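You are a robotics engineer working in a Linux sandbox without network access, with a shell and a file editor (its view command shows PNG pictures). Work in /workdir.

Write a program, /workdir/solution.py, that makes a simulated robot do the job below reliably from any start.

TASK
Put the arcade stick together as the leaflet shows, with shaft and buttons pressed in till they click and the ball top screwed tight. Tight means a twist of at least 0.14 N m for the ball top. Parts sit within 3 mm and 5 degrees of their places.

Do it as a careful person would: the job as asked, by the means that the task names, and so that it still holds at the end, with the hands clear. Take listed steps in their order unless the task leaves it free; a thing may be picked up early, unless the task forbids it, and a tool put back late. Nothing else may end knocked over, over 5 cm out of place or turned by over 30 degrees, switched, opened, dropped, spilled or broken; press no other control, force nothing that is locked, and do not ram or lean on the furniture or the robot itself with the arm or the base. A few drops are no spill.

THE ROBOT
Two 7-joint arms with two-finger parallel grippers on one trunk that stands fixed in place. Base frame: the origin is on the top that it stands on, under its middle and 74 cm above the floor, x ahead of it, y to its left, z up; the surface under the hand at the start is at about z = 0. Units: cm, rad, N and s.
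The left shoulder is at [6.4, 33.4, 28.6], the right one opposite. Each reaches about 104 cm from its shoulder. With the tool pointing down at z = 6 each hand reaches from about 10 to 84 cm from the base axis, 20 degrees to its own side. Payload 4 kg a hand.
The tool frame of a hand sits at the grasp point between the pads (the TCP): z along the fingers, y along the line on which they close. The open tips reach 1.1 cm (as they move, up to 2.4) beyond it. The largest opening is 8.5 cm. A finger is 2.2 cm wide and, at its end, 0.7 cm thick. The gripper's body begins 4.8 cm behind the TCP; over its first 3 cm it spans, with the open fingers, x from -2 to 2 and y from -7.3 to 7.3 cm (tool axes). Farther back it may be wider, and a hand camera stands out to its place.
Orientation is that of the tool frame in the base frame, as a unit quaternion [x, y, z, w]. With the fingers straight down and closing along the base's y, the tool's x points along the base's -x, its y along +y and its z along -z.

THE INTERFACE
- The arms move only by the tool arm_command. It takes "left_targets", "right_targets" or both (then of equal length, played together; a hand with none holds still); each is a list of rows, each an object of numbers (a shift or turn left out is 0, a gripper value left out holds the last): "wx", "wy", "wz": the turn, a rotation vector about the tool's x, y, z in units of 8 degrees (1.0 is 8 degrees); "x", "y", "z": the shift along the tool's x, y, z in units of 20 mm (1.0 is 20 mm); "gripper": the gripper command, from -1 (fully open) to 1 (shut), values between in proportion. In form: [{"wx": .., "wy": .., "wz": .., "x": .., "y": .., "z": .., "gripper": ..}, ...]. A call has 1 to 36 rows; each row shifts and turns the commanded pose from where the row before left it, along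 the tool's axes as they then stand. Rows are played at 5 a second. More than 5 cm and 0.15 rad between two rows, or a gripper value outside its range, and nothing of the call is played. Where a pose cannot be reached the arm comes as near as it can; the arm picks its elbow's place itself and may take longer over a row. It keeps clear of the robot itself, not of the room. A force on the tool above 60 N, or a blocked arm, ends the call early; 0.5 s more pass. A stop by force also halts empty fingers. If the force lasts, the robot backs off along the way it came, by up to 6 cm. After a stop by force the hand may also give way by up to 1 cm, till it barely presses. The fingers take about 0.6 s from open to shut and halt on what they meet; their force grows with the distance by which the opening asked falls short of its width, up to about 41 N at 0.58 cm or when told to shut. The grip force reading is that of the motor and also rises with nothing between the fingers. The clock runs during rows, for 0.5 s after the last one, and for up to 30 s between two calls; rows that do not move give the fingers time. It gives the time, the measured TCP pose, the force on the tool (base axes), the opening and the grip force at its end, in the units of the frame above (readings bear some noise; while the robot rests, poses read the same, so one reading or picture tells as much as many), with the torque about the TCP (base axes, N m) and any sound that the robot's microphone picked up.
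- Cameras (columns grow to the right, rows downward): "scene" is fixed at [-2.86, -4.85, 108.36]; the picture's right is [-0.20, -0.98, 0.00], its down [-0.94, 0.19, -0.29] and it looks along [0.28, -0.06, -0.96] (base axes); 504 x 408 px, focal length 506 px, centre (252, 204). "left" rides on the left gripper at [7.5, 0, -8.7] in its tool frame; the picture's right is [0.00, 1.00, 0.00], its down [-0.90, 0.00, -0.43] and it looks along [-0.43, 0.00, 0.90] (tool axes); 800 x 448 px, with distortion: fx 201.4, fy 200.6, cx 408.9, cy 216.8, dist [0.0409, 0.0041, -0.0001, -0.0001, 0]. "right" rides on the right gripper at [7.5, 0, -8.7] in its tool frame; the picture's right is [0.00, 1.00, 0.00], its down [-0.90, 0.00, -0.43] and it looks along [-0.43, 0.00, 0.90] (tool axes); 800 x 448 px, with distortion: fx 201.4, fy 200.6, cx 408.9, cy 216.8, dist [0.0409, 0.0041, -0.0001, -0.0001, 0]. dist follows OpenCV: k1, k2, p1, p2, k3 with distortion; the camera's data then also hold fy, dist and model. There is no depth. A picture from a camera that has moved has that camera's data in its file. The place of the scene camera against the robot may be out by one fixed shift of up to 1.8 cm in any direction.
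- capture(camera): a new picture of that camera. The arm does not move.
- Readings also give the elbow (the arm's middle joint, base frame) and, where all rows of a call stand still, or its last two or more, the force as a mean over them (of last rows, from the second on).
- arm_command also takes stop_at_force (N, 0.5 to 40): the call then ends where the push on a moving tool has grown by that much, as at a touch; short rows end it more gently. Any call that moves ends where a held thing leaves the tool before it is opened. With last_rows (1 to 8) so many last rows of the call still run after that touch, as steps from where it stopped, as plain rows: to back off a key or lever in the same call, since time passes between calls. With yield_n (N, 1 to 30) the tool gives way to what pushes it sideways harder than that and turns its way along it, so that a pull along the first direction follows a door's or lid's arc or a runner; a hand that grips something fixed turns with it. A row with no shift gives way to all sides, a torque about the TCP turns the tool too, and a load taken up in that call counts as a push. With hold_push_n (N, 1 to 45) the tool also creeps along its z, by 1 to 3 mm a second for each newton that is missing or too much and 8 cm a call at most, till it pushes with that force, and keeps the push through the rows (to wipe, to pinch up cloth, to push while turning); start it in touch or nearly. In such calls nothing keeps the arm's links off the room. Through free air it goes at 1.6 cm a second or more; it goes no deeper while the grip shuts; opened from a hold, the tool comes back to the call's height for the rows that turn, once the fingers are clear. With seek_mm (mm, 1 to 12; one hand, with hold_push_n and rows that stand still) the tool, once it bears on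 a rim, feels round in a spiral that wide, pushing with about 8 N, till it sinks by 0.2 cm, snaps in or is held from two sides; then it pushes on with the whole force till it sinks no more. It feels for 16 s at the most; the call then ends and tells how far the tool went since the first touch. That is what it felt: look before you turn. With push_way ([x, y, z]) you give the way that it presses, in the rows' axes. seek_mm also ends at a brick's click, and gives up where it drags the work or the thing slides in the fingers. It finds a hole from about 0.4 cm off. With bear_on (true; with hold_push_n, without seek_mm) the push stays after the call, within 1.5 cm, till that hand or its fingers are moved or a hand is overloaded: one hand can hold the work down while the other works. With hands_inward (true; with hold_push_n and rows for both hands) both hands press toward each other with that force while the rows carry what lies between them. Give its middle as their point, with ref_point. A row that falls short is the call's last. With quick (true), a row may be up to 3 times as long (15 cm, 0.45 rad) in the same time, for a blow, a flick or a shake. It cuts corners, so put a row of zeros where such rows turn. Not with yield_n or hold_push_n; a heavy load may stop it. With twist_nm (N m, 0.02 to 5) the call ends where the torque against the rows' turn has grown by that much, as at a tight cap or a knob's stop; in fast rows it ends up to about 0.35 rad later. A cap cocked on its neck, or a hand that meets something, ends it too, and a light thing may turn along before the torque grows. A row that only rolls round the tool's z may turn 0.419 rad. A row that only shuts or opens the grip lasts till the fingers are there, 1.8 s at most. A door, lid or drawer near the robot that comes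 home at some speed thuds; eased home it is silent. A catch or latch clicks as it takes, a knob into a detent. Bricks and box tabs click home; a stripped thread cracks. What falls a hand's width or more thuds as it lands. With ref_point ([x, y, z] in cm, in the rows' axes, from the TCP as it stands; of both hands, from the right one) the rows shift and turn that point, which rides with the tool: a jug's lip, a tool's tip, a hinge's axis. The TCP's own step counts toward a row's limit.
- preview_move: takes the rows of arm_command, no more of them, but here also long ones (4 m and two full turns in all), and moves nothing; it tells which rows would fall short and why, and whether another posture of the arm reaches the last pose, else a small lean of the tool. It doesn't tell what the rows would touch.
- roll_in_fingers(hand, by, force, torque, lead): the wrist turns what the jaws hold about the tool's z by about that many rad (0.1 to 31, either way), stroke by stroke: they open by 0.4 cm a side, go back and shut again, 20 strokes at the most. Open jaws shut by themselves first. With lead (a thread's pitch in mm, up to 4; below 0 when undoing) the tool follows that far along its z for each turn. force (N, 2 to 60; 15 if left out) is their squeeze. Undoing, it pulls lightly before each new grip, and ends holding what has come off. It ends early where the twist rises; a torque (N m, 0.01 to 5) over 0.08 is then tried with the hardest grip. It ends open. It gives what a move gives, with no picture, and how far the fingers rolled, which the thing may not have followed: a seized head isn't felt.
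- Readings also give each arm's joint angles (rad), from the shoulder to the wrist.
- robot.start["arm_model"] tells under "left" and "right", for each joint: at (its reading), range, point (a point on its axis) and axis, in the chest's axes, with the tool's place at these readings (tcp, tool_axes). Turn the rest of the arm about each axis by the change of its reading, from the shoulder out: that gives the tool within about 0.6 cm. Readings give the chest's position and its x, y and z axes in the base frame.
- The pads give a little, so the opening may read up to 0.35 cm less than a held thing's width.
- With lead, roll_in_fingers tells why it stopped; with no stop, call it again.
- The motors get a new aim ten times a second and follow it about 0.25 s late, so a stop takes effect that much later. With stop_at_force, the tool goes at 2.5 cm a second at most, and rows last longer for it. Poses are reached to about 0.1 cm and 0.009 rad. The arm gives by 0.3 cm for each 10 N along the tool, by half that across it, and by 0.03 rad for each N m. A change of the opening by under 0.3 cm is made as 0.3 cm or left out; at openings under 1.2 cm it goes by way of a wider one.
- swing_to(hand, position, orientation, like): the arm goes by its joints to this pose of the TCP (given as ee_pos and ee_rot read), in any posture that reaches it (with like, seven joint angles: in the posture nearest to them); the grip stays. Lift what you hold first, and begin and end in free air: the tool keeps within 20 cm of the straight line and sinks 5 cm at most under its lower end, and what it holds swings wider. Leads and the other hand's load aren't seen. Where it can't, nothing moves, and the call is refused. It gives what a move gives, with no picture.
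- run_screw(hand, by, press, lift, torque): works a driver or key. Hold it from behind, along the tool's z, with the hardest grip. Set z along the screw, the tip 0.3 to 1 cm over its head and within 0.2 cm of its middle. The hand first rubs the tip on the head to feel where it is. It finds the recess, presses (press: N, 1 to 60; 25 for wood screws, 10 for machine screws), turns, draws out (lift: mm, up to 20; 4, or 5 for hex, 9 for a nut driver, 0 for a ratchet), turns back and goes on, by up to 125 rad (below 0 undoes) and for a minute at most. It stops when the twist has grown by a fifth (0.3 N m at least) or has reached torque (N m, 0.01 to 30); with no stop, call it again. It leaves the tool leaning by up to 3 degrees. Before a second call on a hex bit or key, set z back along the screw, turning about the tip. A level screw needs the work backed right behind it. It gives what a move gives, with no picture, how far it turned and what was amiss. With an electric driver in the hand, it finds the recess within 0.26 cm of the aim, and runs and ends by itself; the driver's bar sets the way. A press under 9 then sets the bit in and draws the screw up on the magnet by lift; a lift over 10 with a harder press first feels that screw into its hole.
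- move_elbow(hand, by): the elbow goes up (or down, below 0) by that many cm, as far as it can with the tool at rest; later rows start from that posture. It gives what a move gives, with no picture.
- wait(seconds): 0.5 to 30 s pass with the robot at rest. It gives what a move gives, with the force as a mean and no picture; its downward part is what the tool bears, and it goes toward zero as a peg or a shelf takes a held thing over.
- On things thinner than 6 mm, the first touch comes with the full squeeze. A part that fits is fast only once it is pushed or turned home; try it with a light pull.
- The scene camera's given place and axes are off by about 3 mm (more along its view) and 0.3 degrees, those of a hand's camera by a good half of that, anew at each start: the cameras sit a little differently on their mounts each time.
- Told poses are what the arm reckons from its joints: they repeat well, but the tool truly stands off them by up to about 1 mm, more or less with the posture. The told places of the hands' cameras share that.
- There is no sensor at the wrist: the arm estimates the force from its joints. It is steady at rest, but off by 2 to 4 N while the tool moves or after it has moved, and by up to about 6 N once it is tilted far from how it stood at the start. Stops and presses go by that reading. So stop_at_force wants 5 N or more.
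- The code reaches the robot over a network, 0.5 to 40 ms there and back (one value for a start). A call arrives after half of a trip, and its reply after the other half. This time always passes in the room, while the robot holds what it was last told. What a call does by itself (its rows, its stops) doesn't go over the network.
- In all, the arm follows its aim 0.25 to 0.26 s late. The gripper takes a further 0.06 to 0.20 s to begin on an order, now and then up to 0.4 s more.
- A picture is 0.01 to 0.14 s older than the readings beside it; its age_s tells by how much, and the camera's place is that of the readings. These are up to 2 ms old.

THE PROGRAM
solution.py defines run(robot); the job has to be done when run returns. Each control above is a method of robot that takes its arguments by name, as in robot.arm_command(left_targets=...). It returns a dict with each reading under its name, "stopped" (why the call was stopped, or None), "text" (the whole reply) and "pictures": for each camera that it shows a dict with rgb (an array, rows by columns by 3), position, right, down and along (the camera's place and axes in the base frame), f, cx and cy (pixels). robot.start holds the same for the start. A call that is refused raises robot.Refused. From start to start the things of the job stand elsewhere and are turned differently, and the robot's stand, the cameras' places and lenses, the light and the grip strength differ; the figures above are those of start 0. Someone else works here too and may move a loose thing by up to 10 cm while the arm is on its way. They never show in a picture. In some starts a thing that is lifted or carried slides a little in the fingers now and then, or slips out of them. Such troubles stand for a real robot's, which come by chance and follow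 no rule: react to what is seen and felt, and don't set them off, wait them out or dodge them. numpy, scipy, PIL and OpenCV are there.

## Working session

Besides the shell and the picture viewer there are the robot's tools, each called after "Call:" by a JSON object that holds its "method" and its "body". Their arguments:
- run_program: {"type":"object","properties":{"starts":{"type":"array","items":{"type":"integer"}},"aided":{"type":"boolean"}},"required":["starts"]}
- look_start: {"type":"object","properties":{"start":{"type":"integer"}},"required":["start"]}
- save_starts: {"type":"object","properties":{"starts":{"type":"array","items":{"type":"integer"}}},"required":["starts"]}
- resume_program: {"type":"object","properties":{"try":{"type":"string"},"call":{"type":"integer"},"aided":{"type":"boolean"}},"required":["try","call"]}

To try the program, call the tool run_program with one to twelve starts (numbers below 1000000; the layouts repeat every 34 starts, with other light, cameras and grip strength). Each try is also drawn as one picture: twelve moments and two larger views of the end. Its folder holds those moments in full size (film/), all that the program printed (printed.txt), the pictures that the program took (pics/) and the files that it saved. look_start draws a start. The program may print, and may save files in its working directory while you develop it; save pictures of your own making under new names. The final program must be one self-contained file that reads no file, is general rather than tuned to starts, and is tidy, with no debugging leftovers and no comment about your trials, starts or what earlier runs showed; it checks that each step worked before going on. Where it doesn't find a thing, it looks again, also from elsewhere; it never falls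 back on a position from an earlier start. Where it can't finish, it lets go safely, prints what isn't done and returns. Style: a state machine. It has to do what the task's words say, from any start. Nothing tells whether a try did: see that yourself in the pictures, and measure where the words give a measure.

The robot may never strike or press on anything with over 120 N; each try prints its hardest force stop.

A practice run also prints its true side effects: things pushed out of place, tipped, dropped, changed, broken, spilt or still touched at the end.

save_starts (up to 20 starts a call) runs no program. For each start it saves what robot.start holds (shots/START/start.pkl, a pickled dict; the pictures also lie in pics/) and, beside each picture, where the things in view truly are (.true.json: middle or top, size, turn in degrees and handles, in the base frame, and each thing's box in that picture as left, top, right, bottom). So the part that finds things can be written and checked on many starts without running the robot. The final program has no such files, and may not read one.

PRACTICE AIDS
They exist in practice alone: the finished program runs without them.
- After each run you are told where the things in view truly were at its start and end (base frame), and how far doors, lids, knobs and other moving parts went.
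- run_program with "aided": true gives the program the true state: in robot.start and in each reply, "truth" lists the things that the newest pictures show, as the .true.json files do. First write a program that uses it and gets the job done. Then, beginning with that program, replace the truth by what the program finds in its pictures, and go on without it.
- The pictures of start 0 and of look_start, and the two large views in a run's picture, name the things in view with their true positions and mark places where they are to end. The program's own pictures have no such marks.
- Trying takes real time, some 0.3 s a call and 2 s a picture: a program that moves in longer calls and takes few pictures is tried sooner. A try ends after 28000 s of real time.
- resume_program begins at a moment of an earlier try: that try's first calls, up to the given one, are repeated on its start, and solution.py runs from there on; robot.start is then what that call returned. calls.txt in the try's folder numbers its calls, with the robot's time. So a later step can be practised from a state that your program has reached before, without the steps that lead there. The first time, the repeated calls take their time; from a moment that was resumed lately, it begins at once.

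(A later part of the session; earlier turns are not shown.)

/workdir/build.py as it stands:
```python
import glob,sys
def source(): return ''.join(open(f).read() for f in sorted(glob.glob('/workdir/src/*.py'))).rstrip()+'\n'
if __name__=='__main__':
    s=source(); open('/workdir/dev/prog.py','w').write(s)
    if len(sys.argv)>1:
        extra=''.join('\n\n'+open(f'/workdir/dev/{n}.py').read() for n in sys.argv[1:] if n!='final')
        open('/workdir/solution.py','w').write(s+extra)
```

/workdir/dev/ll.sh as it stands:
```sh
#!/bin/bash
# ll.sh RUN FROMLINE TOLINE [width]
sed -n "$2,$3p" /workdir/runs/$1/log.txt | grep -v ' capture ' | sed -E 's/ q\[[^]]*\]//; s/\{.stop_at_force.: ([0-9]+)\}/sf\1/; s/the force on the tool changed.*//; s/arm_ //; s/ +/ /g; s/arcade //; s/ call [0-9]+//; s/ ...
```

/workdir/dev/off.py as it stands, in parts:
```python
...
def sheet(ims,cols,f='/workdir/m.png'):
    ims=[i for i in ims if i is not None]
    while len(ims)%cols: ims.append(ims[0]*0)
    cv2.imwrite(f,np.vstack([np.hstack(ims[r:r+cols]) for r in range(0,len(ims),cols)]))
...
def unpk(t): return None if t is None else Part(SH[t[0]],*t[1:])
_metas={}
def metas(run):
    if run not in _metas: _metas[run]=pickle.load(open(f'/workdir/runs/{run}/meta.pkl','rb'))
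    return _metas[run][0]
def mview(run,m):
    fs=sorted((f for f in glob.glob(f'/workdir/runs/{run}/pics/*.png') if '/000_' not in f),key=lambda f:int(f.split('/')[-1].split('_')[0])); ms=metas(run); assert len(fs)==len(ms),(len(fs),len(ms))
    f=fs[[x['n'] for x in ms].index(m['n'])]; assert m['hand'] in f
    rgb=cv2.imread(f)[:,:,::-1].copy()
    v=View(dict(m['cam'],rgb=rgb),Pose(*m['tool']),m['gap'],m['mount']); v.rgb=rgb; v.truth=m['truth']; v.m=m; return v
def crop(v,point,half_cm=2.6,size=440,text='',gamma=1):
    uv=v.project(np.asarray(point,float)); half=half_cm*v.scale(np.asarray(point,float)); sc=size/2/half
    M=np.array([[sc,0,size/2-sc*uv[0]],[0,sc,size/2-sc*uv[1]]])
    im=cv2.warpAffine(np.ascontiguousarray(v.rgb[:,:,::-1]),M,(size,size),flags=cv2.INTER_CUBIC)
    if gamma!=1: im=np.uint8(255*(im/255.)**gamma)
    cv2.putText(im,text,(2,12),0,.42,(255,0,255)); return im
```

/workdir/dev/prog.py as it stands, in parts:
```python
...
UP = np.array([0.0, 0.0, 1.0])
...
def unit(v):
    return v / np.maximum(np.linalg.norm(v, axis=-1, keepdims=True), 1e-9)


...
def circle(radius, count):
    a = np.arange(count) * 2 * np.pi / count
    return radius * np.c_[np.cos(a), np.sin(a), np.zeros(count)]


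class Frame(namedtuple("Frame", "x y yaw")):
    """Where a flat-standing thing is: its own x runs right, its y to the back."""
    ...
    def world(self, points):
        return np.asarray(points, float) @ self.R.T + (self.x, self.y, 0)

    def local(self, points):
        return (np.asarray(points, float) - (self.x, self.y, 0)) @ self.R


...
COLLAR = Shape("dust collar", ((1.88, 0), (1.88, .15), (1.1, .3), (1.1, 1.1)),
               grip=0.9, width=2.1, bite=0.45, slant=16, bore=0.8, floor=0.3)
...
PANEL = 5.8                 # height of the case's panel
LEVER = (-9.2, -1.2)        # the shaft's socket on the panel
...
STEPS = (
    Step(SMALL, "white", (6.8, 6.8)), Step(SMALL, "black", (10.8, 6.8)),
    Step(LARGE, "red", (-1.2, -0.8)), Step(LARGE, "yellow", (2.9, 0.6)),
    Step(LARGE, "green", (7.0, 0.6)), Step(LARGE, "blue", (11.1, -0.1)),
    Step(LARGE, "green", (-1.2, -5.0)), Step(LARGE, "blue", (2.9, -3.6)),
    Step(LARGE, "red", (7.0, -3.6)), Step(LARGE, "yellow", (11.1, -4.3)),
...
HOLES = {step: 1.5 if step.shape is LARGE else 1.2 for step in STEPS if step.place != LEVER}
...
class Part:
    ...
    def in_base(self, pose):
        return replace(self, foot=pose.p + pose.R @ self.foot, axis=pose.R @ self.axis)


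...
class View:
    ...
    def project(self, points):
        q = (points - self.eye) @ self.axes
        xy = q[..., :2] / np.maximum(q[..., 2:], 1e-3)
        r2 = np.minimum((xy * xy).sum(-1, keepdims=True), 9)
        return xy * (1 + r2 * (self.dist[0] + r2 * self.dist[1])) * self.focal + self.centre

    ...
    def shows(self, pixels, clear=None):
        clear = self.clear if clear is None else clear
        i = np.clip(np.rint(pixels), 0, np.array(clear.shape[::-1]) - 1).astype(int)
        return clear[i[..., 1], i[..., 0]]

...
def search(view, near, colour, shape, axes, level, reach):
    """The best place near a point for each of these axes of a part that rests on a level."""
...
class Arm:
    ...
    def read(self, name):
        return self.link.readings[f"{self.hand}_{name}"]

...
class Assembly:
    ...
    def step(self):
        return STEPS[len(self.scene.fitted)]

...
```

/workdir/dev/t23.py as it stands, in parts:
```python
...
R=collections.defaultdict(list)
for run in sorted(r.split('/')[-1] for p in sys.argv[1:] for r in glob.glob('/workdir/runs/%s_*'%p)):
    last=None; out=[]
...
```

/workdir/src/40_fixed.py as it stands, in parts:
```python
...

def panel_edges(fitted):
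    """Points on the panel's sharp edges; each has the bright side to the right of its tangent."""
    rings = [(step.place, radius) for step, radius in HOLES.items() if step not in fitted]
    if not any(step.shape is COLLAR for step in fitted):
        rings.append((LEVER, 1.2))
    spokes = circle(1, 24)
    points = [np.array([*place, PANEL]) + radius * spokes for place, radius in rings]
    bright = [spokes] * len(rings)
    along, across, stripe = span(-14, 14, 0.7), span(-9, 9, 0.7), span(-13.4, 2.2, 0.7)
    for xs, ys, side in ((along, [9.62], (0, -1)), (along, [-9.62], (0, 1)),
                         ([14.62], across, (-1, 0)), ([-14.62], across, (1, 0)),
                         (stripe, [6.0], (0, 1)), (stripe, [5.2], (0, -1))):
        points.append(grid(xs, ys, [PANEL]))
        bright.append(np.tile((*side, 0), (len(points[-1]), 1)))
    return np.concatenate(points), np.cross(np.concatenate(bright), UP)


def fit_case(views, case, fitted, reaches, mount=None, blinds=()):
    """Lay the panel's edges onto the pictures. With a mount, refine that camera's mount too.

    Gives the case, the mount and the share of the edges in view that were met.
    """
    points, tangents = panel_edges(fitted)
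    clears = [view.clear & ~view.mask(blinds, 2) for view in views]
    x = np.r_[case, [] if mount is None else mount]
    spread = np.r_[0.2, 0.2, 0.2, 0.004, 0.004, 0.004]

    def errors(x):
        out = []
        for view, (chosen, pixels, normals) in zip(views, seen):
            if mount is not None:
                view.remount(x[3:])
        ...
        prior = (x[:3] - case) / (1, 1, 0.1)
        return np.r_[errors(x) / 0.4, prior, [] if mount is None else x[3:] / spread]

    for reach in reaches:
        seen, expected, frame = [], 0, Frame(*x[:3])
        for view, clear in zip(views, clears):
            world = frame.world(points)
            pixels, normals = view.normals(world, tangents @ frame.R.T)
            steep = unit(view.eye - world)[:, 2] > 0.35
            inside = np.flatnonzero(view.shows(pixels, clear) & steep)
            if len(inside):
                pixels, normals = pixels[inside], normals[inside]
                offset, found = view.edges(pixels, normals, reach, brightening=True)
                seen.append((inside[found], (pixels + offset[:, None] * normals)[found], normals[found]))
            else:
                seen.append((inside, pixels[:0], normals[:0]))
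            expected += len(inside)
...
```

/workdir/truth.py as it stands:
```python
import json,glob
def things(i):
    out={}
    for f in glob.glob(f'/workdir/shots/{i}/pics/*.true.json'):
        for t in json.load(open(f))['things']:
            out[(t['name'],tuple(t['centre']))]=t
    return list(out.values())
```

View /workdir/m.png

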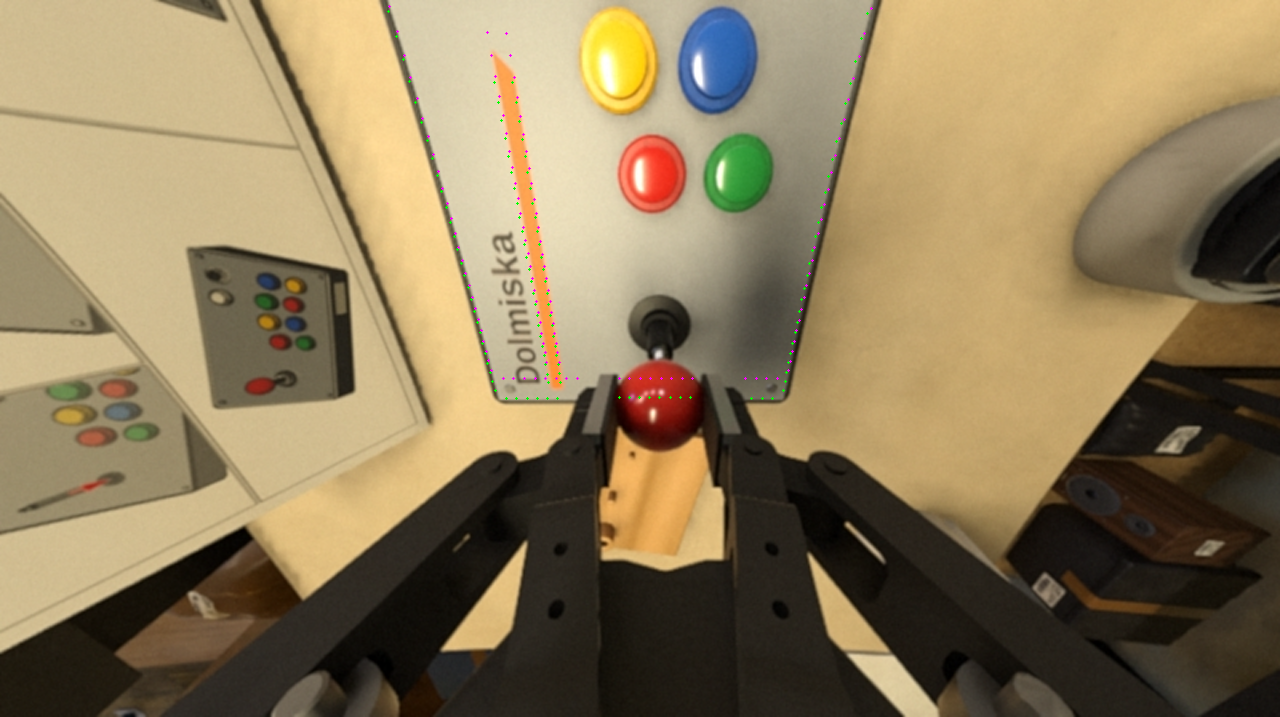

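```bash
cd /workdir; python - <<'E'
p='src/40_fixed.py'; s=open(p).read()
a=s.index('def panel_edges'); b=s.index('    along, across, stripe')
s=s[:a]+'''def panel_edges(fitted):
    """Points on the panel's sharp edges, tangents with the bright side to their right, and the ways they face."""
    rings = [(step.place, radius, 0) for step, radius in HOLES.items() if step not in fitted]
    rings += [(step.place, step.shape.radius, 0.8) for step in fitted
              if step.shape is COLLAR or step in HOLES and step.colour not in ("white", "yellow")]
    if not any(step.shape is COLLAR for step in fitted):
        rings.append((LEVER, 1.2, 0))
    spokes = circle(1, 24)
    points = [np.array([*place, PANEL]) + radius * spokes for place, radius, _ in rings]
    bright, facing = [spokes] * len(rings), [unit(UP + flank * spokes) for _, _, flank in rings]
'''+s[b:]
s=s.replace('''    return np.concatenate(points), np.cross(np.concatenate(bright), UP)
''','''        facing.append(np.tile(UP, (len(points[-1]), 1)))
    return np.concatenate(points), np.cross(np.concatenate(bright), UP), np.concatenate(facing)
''')
s=s.replace("    points, tangents = panel_edges(fitted)\n","    points, tangents, facing = panel_edges(fitted)\n")
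s=s.replace("steep = unit(view.eye - world)[:, 2] > 0.35","steep = (unit(view.eye - world) @ frame.R * facing).sum(1) > 0.35")
open(p,'w').write(s)
E
grep -n panel_edges src/*.py; cd dev; cat > t25.py <<'E'
from off import *
import collections
R=collections.defaultdict(list)
for run in sorted(r.split('/')[-1] for p in sys.argv[1:] for r in glob.glob('/workdir/runs/%s_*'%p)):
    seen=set()
    for m in metas(run):
        if m['state']=='ALIGN' and m['fitted'] not in seen and m['fitted'] in (1,5,9,10,11,12,13):
            seen.add(m['fitted']); T=[t for t in m['truth'] if 'case' in t['name']]
            if not T: continue
            v=mview(run,m); case=Frame(*m['case']); t=np.array(T[0]['centre'][:2]); bl=[np.concatenate(unpk(m['load']).in_base(v.tool).rings())]
            c,_,met=fit_case([v],case,STEPS[:m['fitted']],(5,3,2,1.5),blinds=bl)
            c2,_,met2=fit_case([v],Frame(*case.world((2,0,0))[:2],case.yaw),STEPS[:m['fitted']],(5,3,2,1.5),blinds=bl)
            R[m['fitted']].append((np.linalg.norm(c[:2]-t),np.linalg.norm(np.subtract(c[:2],case[:2])),met,met2*(np.linalg.norm(c2[:2]-t)>.4)))
for k,v in R.items(): v=np.array(v); print(k,len(v),'err mean %.2f max %.2f | change %.2f max %.2f | met min %.2f mean %.2f | shifted met max %.2f'%(v[:,0].mean(),v[:,0].max(),v[:,1].mean(),v[:,1].max(),v[:,2].min(),v[:,2].mean(),v[:,3].max()))
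E
python t25.py 019 022; cd ..; n=$(grep -n "^RECOVER" runs/022_start2/log.txt | head -1 | cut -d: -f1); dev/ll.sh 022_start2 27 $((n+75)) 170 | grep -v " [lr] n1[0-9] p.* 3[34]\.\|parts:"
```

```text
src/40_fixed.py:39:def panel_edges(fitted):
src/40_fixed.py:64:    points, tangents, facing = panel_edges(fitted)
1 24 err mean 0.11 max 0.22 | change 0.04 max 0.14 | met min 0.77 mean 0.92 | shifted met max 0.39
5 22 err mean 0.12 max 0.24 | change 0.05 max 0.21 | met min 0.86 mean 0.92 | shifted met max 0.40
9 21 err mean 0.12 max 0.26 | change 0.06 max 0.27 | met min 0.68 mean 0.87 | shifted met max 0.42
10 19 err mean 0.07 max 0.14 | change 0.12 max 0.31 | met min 0.92 mean 0.96 | shifted met max 0.68
11 19 err mean 0.09 max 0.17 | change 0.08 max 0.22 | met min 0.80 mean 0.95 | shifted met max 0.62
12 19 err mean 0.09 max 0.17 | change 0.09 max 0.31 | met min 0.89 mean 0.96 | shifted met max 0.58
13 18 err mean 0.11 max 0.19 | change 0.11 max 0.21 | met min 0.91 mean 0.95 | shifted met max 0.58
CHOOSE step 0 t=21
 20 26.9 l n14 p[28.25 -1.92 20.97] y8.0/-0.1/-0.0 F[2 1 1] g8.53 
 23 29.7 l n11 p[28.21 -1.94 13.94] y70.9/-0.1/-0.1 F[0 0 1] g8.53 
 26 32.6 l n12 p[28.3 -1.92 17.89] y139.7/-0.1/0.0 F[1 0 0] g8.53 
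 fit_case: [28.41 1.32] 269.57 true [28.5, 1.4] -90.0 met 0.61
 fit_case: [28.53 1.36] 269.62 true [28.5, 1.4] -90.0 met 0.99 [-0.18 0.05 0.21 -0.09 0.09 0.12]
 grip left cost 3.2 p[58.93 29.38 3.95] yp[-90. -10.] open 5.0
INSPECT step 0 t=33
 29 39.3 l n30 p[58.95 29.35 13.84] y-90.1/-10.1/0.0 F[0 0 0] g5.04 
 30 41.0 move l n0 p[58.98 29.29 13.88] y-90.1/-10.1/0.0 F[0 0 0] g5.04 {'by': 15} left hand out of reach, approached as far as the arm can: row 1
 identify: white small button mid[58.91 29.46 1.4 ] ax[0. -0. 1.] s0.63~ small button err[0.01 -0.04 -0. ] tilt 0
 grip left cost 1.6 p[58.91 29.77 3.95] yp[-90. -10.] open 5.0
AIM step 0 t=41
 33 43.1 l n6 p[58.9 29.68 6.69] y-90.1/-10.1/0.0 F[2 -1 1] g5.04 
 identify: white small button mid[59.41 29.44 1.4 ] ax[-0. -0. 1.] s0.21~ small button err[-4.89 1.24 0. ] tilt 0
 grip left cost 1.6 p[58.91 29.77 3.95] yp[-90. -10.] open 5.0
CHOOSE step 0 t=43
 grip left cost 1.6 p[58.91 29.77 3.95] yp[-90. -10.] open 5.0
SURVEY step 0 t=43
 36 49.9 l n29 p[47.02 41.97 33.97] y90.0/-0.2/0.0 F[1 -2 0] g5.04 
 fit_case: [28.42 1.4 ] 269.66 met 1.00
CHOOSE step 0 t=63
 grip left cost 1.6 p[58.91 29.77 3.95] yp[-90. -10.] open 5.0
SURVEY step 0 t=63
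 50 65.6 l n1 p[47.02 41.93 34.05] y90.2/-0.0/0.2 F[2 -1 -1] g8.53 
 50 65.6 r n1 p[46.99 -42.02 33.99] y-90.0/0.1/0.1 F[-2 0 2] g8.53 
 53 68.0 l n9 p[33.97 11.85 34.05] y90.1/-0.2/-0.0 F[2 0 1] g8.53 
 53 68.0 r n9 p[30. -43.99 34.04] y-90.0/0.1/0.1 F[1 -1 0] g8.53 
 56 70.3 l n8 p[16.05 17.05 34.12] y60.1/-0.1/0.1 F[1 -1 0] g8.53 
 56 70.3 r n8 p[15.98 -20. 33.93] y-60.1/0.1/-0.1 F[-1 -2 0] g8.53 
 59 73.0 l n9 p[29.99 44.08 34.09] y89.8/-0.1/0.2 F[2 -1 1] g8.53 
 59 73.0 r n9 p[34. -13.98 33.97] y-90.1/-0.1/0.1 F[-2 0 -1] g8.53 
 62 75.4 l n9 p[47. 42.05 34.02] y89.8/-0.1/0.2 F[1 0 0] g8.53 
 62 75.4 r n9 p[47.02 -42.05 34. ] y-90.2/0.1/0.1 F[-2 0 -1] g8.53 
 63 78.6 swin l n0 p[46.98 41.99 33.97] y90.2/0.1/-0.1 F[1 -1 0] g8.53 
 64 85.3 swin r n0 p[47.01 -41.97 33.94] y-90.2/0.2/0.1 F[0 -2 3] g8.53 
 fit_case: [28.37 1.23] 269.70 true [28.5, 1.4] -90.0 met 0.96
CHOOSE step 0 t=85
 grip left cost 4.2 p[64.31 28.27 3.95] yp[-105. -10.] open 5.0
INSPECT step 0 t=85
 66 94.2 l n29 p[64.42 28.2 15.4 ] y-105.3/-9.2/2.8 F[-10 -1 22] g5.04 
 grip left cost 4.2 p[64.31 28.27 3.95] yp[-105. -10.] open 5.0
RECOVER step 0 t=94
 67 95.5 l n4 p[64.36 28.2 15.54] y-105.2/-9.6/1.6 F[-7 -1 12] g5.00 sf30 
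CHOOSE step 0 t=96
 grip left cost 5.2 p[64.15 28.27 3.95] yp[-75. -10.] open 5.0
INSPECT step 0 t=96
 69 99.0 l n13 p[63.99 28.3 13.52] y-74.6/-9.8/-1.1 F[-4 -1 6] g5.00 
 identify: white small button mid[64.3 28.09 1.4 ] ax[0. -0. 1.] s0.62~ small button err[0. -0.11 -0. ] tilt 0
 grip left cost 4.7 p[64.22 28.39 3.95] yp[-75. -10.] open 5.0
AIM step 0 t=99
 72 101.7 l n10 p[64.83 28.21 14.71] y-75.3/-11.8/5.9 F[-1 -2 2] g5.04 stops so far: 1, the hardest at 73 N | stopped in row 10 (left hand): the force on the tool passed 
 grip left cost 4.7 p[64.22 28.39 3.95] yp[-75. -10.] open 5.0
RECOVER step 0 t=102
 73 103.0 l n4 p[64.78 28.25 15.93] y-75.3/-11.7/5.0 F[1 -2 -1] g5.04 sf30 stops so far: 1, the hardest at 73 N
CHOOSE step 0 t=103
 grip left cost 17.7 p[63.87 28.52 3.87] yp[-45. -20.] open 5.0
INSPECT step 0 t=103
 75 107.0 l n16 p[63.85 28.63 13.76] y-44.9/-19.9/-0.1 F[1 0 1] g5.04 stops so far: 1, the hardest at 73 N
 identify: white small button mid[64.31 28.11 1.4 ] ax[-0. -0. 1.] s0.71~ small button err[0.01 -0.09 -0. ] tilt 0
 grip left cost 17.1 p[63.88 28.54 3.87] yp[-45. -20.] open 5.0
AIM step 0 t=107
 78 110.3 l n12 p[63.89 28.57 6.79] y-44.9/-19.8/-0.0 F[2 -1 1] g5.04 stops so far: 1, the hardest at 73 N
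 identify: white small button mid[64.34 28.11 1.4 ] ax[0. 0. 1.] s0.64~ small button err[0.04 -0.09 0. ] tilt 0
 grip left cost 17.1 p[63.91 28.54 3.87] yp[-45. -20.] open 5.0
GRASP step 0 t=110
 80 111.6 l n1 p[63.89 28.55 6.86] y-44.9/-19.9/-0.1 F[2 -1 1] g5.04 stops so far: 1, the hardest at 73 N
 81 113.7 l n8 p[63.92 28.59 3.84] y-44.9/-19.7/-0.1 F[2 0 2] g5.04 sf8 stops so far: 1, the hardest at 73 N
 82 114.9 l n1 p[63.91 28.58 3.84] y-44.9/-19.8/-0.2 F[2 0 2] g2.72 stops so far: 1, the hardest at 73 N
CARRY step 0 t=115
 84 121.2 l n29 p[35.06 -4.85 11.2 ] y-90.1/-19.9/-0.1 F[2 0 1] g2.72 stops so far: 1, the hardest at 73 N
ALIGN step 0 t=121
 find_load: foot [0.7 0. 3.83]->[0.55 -0.02 3.88] slant -19.8->-19.1 s0.77 ~ small button err[0.03 -0.23 -0.04] tilt 0
 fit_case: [28.49 1.39] 269.76 true [28.5, 1.4] -90.0 met 0.95
 aim [35.3 -4.63 9.04]
INSERT step 0 t=121
 86 122.2 l n2 p[35.23 -4.55 11.22] y-90.1/-19.9/-0.1 F[1 -1 0] g2.72 stops so far: 1, the hardest at 73 N
 87 123.5 l n4 p[35.26 -4.55 10.06] y-89.9/-19.9/-0.2 F[1 0 0] g2.72 sf7 stops so far: 1, the hardest at 73 N
 88 125.2 l n6 p[35.33 -4.57 9.59] y-90.1/-20.0/-0.1 F[2 0 1] g2.72 sf7 stops so far: 1, the hardest at 73 N | stopped in row 6 (left hand): 
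 89 126.5 l n4 p[35.32 -4.63 9.6 ] y-90.1/-20.1/0.1 F[2 0 9] g2.72 sf14 stops so far: 1, the hardest at 73 N
 90 127.4 l n2 p[35.27 -4.54 10.65] y-90.0/-19.8/-0.1 F[0 0 -1] g2.72 stops so far: 1, the hardest at 73 N
ALIGN step 0 t=127
 find_load: foot [0.55 -0.02 3.88]->[0.53 -0.06 3.89] slant -19.1->-17.4 s0.76 ~ small button err[0.01 -0.19 -0.09] tilt 2
 fit_case: [28.51 1.4 ] 269.73 true [28.5, 1.4] -90.0 met 0.95
 aim [35.34 -4.77 9.07]
INSERT step 0 t=127
 92 128.4 l n2 p[35.35 -4.74 10.69] y-90.1/-17.4/0.2 F[0 1 0] g2.72 stops so far: 1, the hardest at 73 N
 93 129.6 l n3 p[35.29 -4.68 10.14] y-90.1/-17.5/0.1 F[0 1 1] g2.72 sf7 stops so far: 1, the hardest at 73 N
 94 131.4 l n6 p[35.32 -4.75 9.55] y-90.1/-17.4/0.2 F[1 0 2] g2.72 sf7 stops so far: 1, the hardest at 73 N | stopped in row 6 (left hand): 
 95 132.7 l n4 p[35.36 -4.83 9.52] y-90.1/-17.6/0.2 F[-1 1 11] g2.72 sf14 stops so far: 1, the hardest at 73 N
 96 133.6 l n2 p[35.33 -4.66 10.85] y-90.1/-17.6/0.2 F[2 -1 1] g2.72 stops so far: 1, the hardest at 73 N
ALIGN step 0 t=134
 find_load: foot [0.53 -0.06 3.89]->[0.61 -0.08 3.88] slant -17.4->-15.6 s0.71 ~ small button err[-0.04 -0.1 -0.04] tilt 6
 fit_case: [28.5 1.42] 269.76 true [28.5, 1.4] -90.0 met 0.94
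 aim [35.36 -5.07 9.14]
INSERT step 0 t=134
 98 134.6 l n2 p[35.36 -4.95 10.8 ] y-90.1/-15.8/0.1 F[2 0 0] g2.72 stops so far: 1, the hardest at 73 N
 99 135.8 l n3 p[35.31 -4.99 10.08] y-90.0/-15.8/0.0 F[2 0 2] g2.72 sf7 stops so far: 1, the hardest at 73 N
 100 137.8 l n6 p[35.38 -4.98 9.48] y-90.0/-15.8/0.0 F[1 0 1] g2.72 sf7 stops so far: 1, the hardest at 73 N | stopped in row 6 (left hand): 
 101 138.9 l n3 p[35.37 -5.01 9.47] y-89.9/-15.8/0.1 F[2 0 6] g2.72 sf14 stops so far: 1, the hardest at 73 N
 102 139.8 l n2 p[35.31 -5.02 10.95] y-90.0/-15.9/0.1 F[2 -1 -1] g2.72 stops so far: 1, the hardest at 73 N
ALIGN step 0 t=140
 find_load: foot [0.61 -0.08 3.88]->[0.55 -0.05 3.86] slant -15.6->-13.7 s0.72 ~ small button err[-0.04 -0.19 -0.01] tilt 9
 fit_case: [28.49 1.4 ] 269.71 true [28.5, 1.4] -90.0 met 0.95
 aim [35.31 -4.94 9.05]
INSERT step 0 t=140
 104 140.8 l n2 p[35.27 -4.88 10.94] y-90.0/-13.6/-0.1 F[2 -1 1] g2.72 stops so far: 1, the hardest at 73 N
 105 141.9 l n3 p[35.22 -4.9 10.07] y-90.0/-13.5/-0.2 F[2 0 1] g2.72 sf7 stops so far: 1, the hardest at 73 N
 106 143.8 l n6 p[35.3 -4.89 9.49] y-89.9/-13.6/-0.3 F[0 0 1] g2.72 sf7 stops so far: 1, the hardest at 73 N | stopped in row 6 (left hand): 
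 107 144.9 l n3 p[35.32 -4.94 9.47] y-90.0/-13.6/0.0 F[-1 1 9] g2.72 sf14 stops so far: 1, the hardest at 73 N
 108 145.9 l n2 p[35.29 -4.89 10.83] y-90.0/-13.6/-0.1 F[1 0 -1] g2.72 stops so far: 1, the hardest at 73 N
```

```bash
cd /workdir/dev; cat > t26.py <<'E'
from off import *
run='022_start2'
ms=[m for m in metas(run) if m['n'] in (70,76,31,34)]
ims=[mview(run,m).rgb[:,:,::-1] for m in ms]
print([m['n'] for m in ms]); print(_t and metas(run) and __import__('off')._metas[run][1][64]['table'])
s=cv2.imread(sorted(glob.glob(f'/workdir/runs/{run}/pics/000_scene.png'))[0]); s=cv2.resize(s,(800,448))
ims=[ims[0],ims[2],ims[3],s]
sheet([cv2.resize(i,(640,358)) for i in ims],2)
E
python t26.py
```

```text
[31, 34, 70, 76]Traceback (most recent call last):
  File "/workdir/dev/t26.py", line 5, in <module>
    print([m['n'] for m in ms]); print(_t and metas(run) and __import__('off')._metas[run][1][64]['table'])
                                       ^^
NameError: name '_t' is not defined
```

View /workdir/m.png

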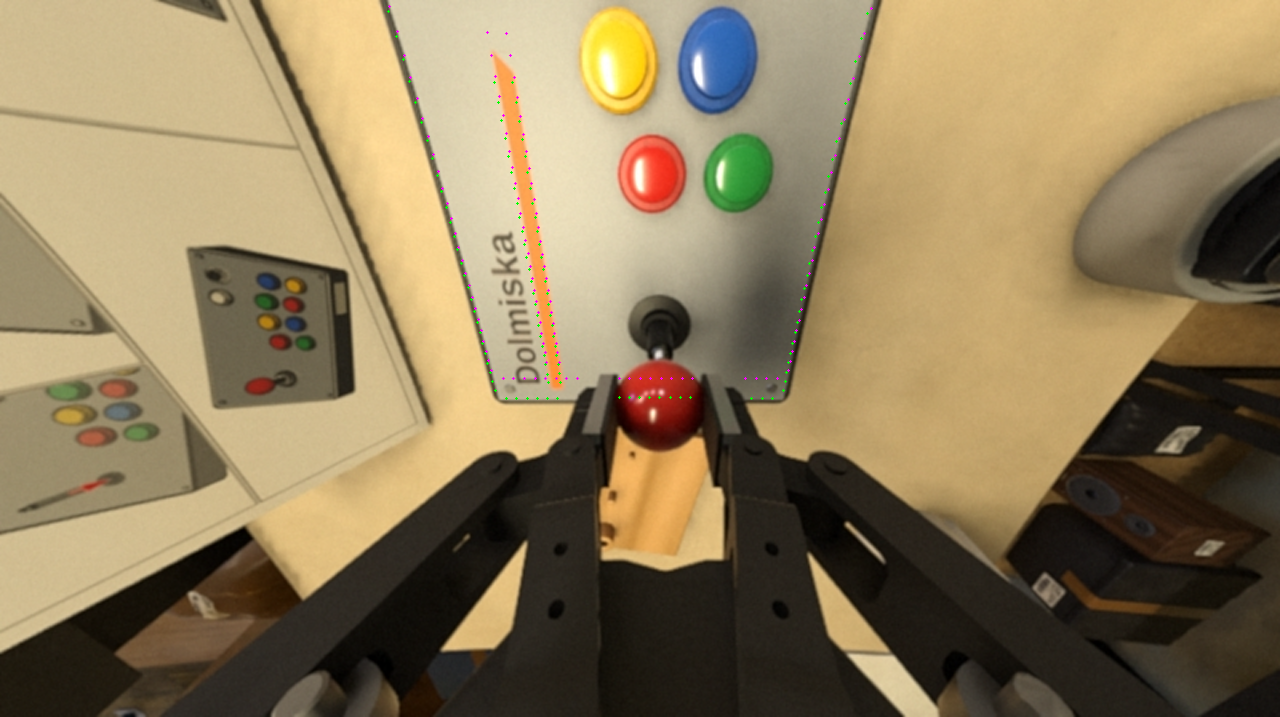

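```bash
cd /workdir/dev; sed -i 's/print(_t and metas(run) and __import__(.off.)._metas\[run\]\[1\]\[64\]\[.table.\])/import off; print(off._metas[run][1][64]["table"])/' t26.py; python t26.py && echo ok
```

```text
[31, 34, 70, 76]
[[-10.  -58.5]
 [ 69.5 -58.5]
 [ 69.5  61. ]
 [-10.   61. ]]
ok
```

View /workdir/m.png

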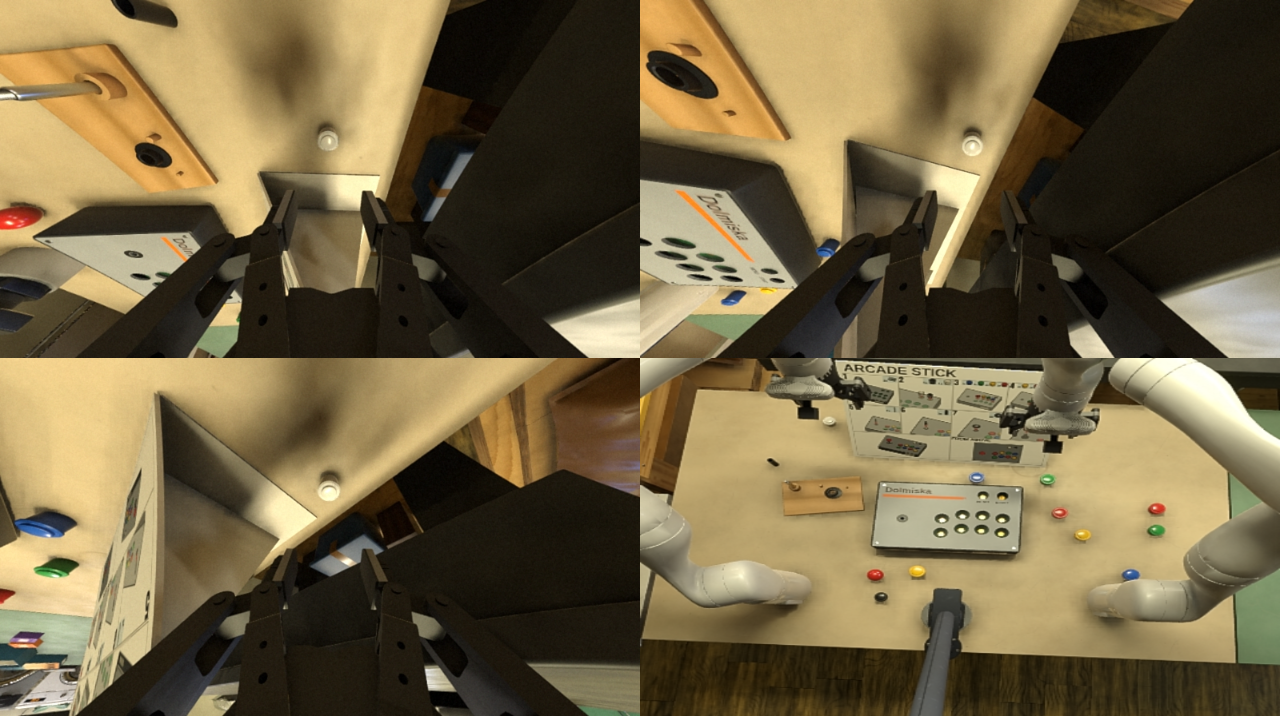

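```bash
cd /workdir/dev; cat > t27.py <<'E'
from off import *
import off,re
# table estimate vs truth
E=[]
for run in sorted(r.split('/')[-1] for p in ('019','021','022') for r in glob.glob('/workdir/runs/%s_*'%p)):
    metas(run); sn=off._metas[run][1]; d=[v for v in sn.values() if v['table'] is not None][0]
    loc=Frame(*d['case']).local(np.c_[d['table'],np.zeros(4)])
    E.append(np.r_[np.sort(loc[:,0])[[0,3]]*(-1,1)-60,np.sort(loc[:,1])[[0,3]]*(-1,1)-40])
E=np.array(E); print('table excess (left,right,near,far): min',E.min(0),'med',np.median(E,0),'max',E.max(0))
# touch heights
H=[];C=[]
for f in sorted(glob.glob('/workdir/runs/022_*/log.txt')):
    L=open(f).read().split('\n')
    for i,l in enumerate(L):
        m=re.match(r'PRESS step (\d+)',l)
        if m and int(m[1])<10:
            blk=[]
            for x in L[i+1:]:
                if not x.startswith(' '): break
                blk.append(x)
            z=[float(re.search(r'p\[(.*?)\]',x)[1].split()[2]) for x in blk]
            if len(z)>=5: H.append((int(m[1])<2,z[3]-(z[2]-1.6),len(z)))
            else: C.append(int(m[1]))
H=np.array(H)
for k in (1,0): print('small' if k else 'large',np.percentile(H[H[:,0]==k,1],[0,5,50,95,100]),np.bincount(H[H[:,0]==k,2].astype(int)))
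print('clicked early',C)
run='022_start7'
ms=[m for m in metas(run) if m['state']=='SURVEY' and m['fitted']==3]
ims=[]
for m in ms[:8]:
    v=mview(run,m); c=Frame(*m['case']); p=c.world((3,0,PANEL))
    if v.shows(v.project(p[None]))[0] and unit(v.eye-p)[2]>.7: ims.append(crop(v,p,15,420))
m=[m for m in metas(run) if m['state']=='CHECK'][1]; v=mview(run,m); ims.append(crop(v,Frame(*m['case']).world((3,0,PANEL)),13,420))
sheet(ims[-3:],3)
E
python t27.py; grep -c "^CHECK step [0-9] " ../runs/022_*/log.txt | grep -v ":0"
```

```text
../runs/022_start7/log.txt:1Traceback (most recent call last):
  File "/workdir/dev/t27.py", line 7, in <module>
    loc=Frame(*d['case']).local(np.c_[d['table'],np.zeros(4)])
                                ~~~~~^^^^^^^^^^^^^^^^^^^^^^^^
    res = self.concatenate(tuple(objs), axis=axis)
ValueError: all the input arrays must have same number of dimensions, but the array at index 0 has 3 dimension(s) and the array at index 1 has 2 dimension(s)
```

View /workdir/m.png

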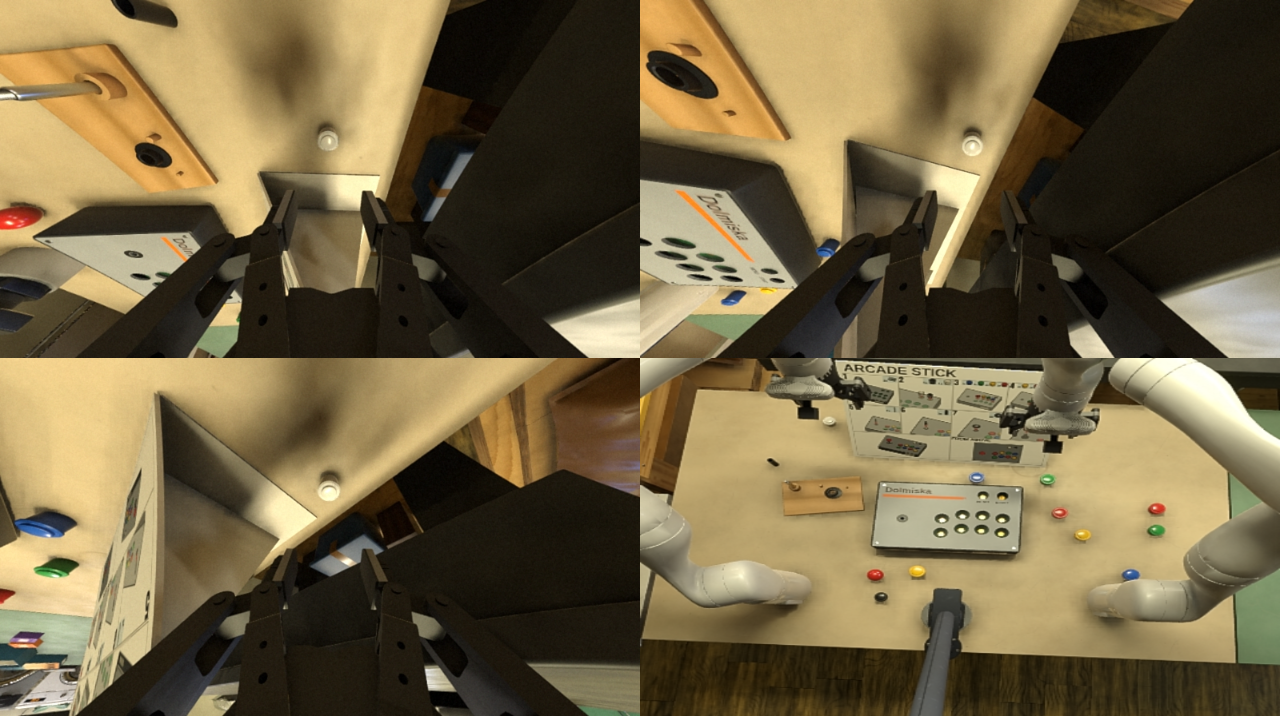

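```bash
cd /workdir/dev; sed -i "s/for p in ('019','021','022')/for p in ('021','022')/" t27.py; python t27.py && echo ok
```

```text
table excess (left,right,near,far): min [-11.56  -0.7   -1.48   0.49] med [-0.15 -0.14 -1.05  0.98] max [ 0.28  0.52 -0.35  1.54]
small [0.11 0.12 0.18 0.24 0.24] [ 0  0  0  0  0  0 13 10  1]
large [0.11 0.14 0.2  0.26 1.46] [ 0  0  0  0  0  0 34 48  6  1]
clicked early []
ok
```

View /workdir/m.png

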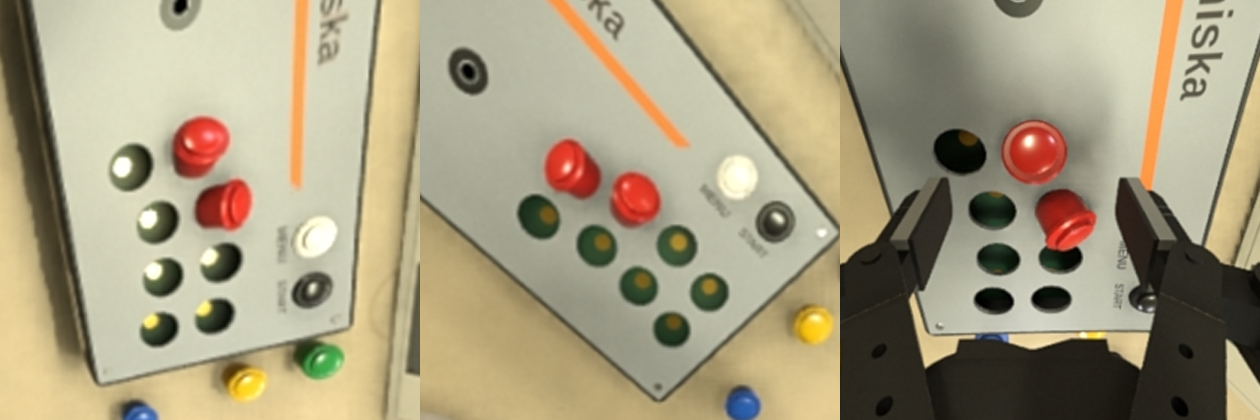

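```bash
cd /workdir/dev; cat > t28.py <<'E'
from off import *
run='021_start17'
ims=[]
for m in metas(run):
    T=[t for t in m['truth'] or () if 'lever' in t['name'] and t['centre'][2]<1]
    if T:
        v=mview(run,m); p=np.array(T[0]['centre'])
        if v.shows(v.project(p[None]))[0] and unit(v.eye-p)[2]>.6: ims.append(crop(v,p,7,240,'%s %d'%(m['state'],m['n'])))
print(len(ims),T); sheet(ims[:10],5)
E
python t28.py && echo ok; cat ../src/30_view.py | sed -n 1,95p | grep -A14 "def mask\|def edges\|def shows"
```

```text
22 [{'name': 'lever shaft', 'centre': [29.4, -60.5, 0.5], 'size': [0.9, 0.9, 6.9], 'yaw': -17.0, 'tilt': 90, 'foot_top_z': [0.0, 0.9]}]
ok
    def shows(self, pixels, clear=None):
        clear = self.clear if clear is None else clear
        i = np.clip(np.rint(pixels), 0, np.array(clear.shape[::-1]) - 1).astype(int)
        return clear[i[..., 1], i[..., 0]]

    def mask(self, solids, grow):
        """The pixels that convex solids cover."""
        covered = np.zeros(self.image.shape[:2], np.uint8)
        for points in solids:
            q = (points - self.eye) @ self.axes
            ahead = points[q[:, 2] > 0.2 * np.linalg.norm(q, axis=1)]
            if len(ahead) > 2:
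                cv2.fillConvexPoly(covered, cv2.convexHull(self.project(ahead).astype(np.int32)), 1)
        return cv2.dilate(covered, np.ones((2 * grow + 1, 2 * grow + 1), np.uint8)) > 0

    def normals(self, points, tangents):
        """Pixels of points on an edge, and the edge's normals in the picture."""
        pixels = self.project(points)
        along = unit(self.project(points + 0.01 * tangents) - pixels)
        return pixels, along[..., ::-1] * (1, -1)
--
    def edges(self, pixels, normals, reach, brightening=False):
        """Seek the nearest clear edge along each normal: its offset, and whether there is one."""
        t = np.arange(-reach - 1.5, reach + 1.6, 0.5)
        where = pixels[:, None] + t[:, None] * normals[:, None]
        values = self.sample(self.image, where)
        if brightening:
            dark = values.min(2)
            slope = dark[:, 2:] - dark[:, :-2]
        else:
            slope = np.sqrt(((values[:, 2:] - values[:, :-2]) ** 2).mean(2))
        slope /= self.sample(self.level, pixels[:, None]) + 1e-3
        before, here, after = slope[:, :-2], slope[:, 1:-1], slope[:, 2:]
        t = t[2:-2]
        peak = (here >= before) & (here > after) & (here > 0.022) & self.shows(where[:, 2:-2])
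        best = np.argmax(peak * np.sqrt(np.abs(here)) * np.exp(-0.5 * (t / reach) ** 2), 1)
```

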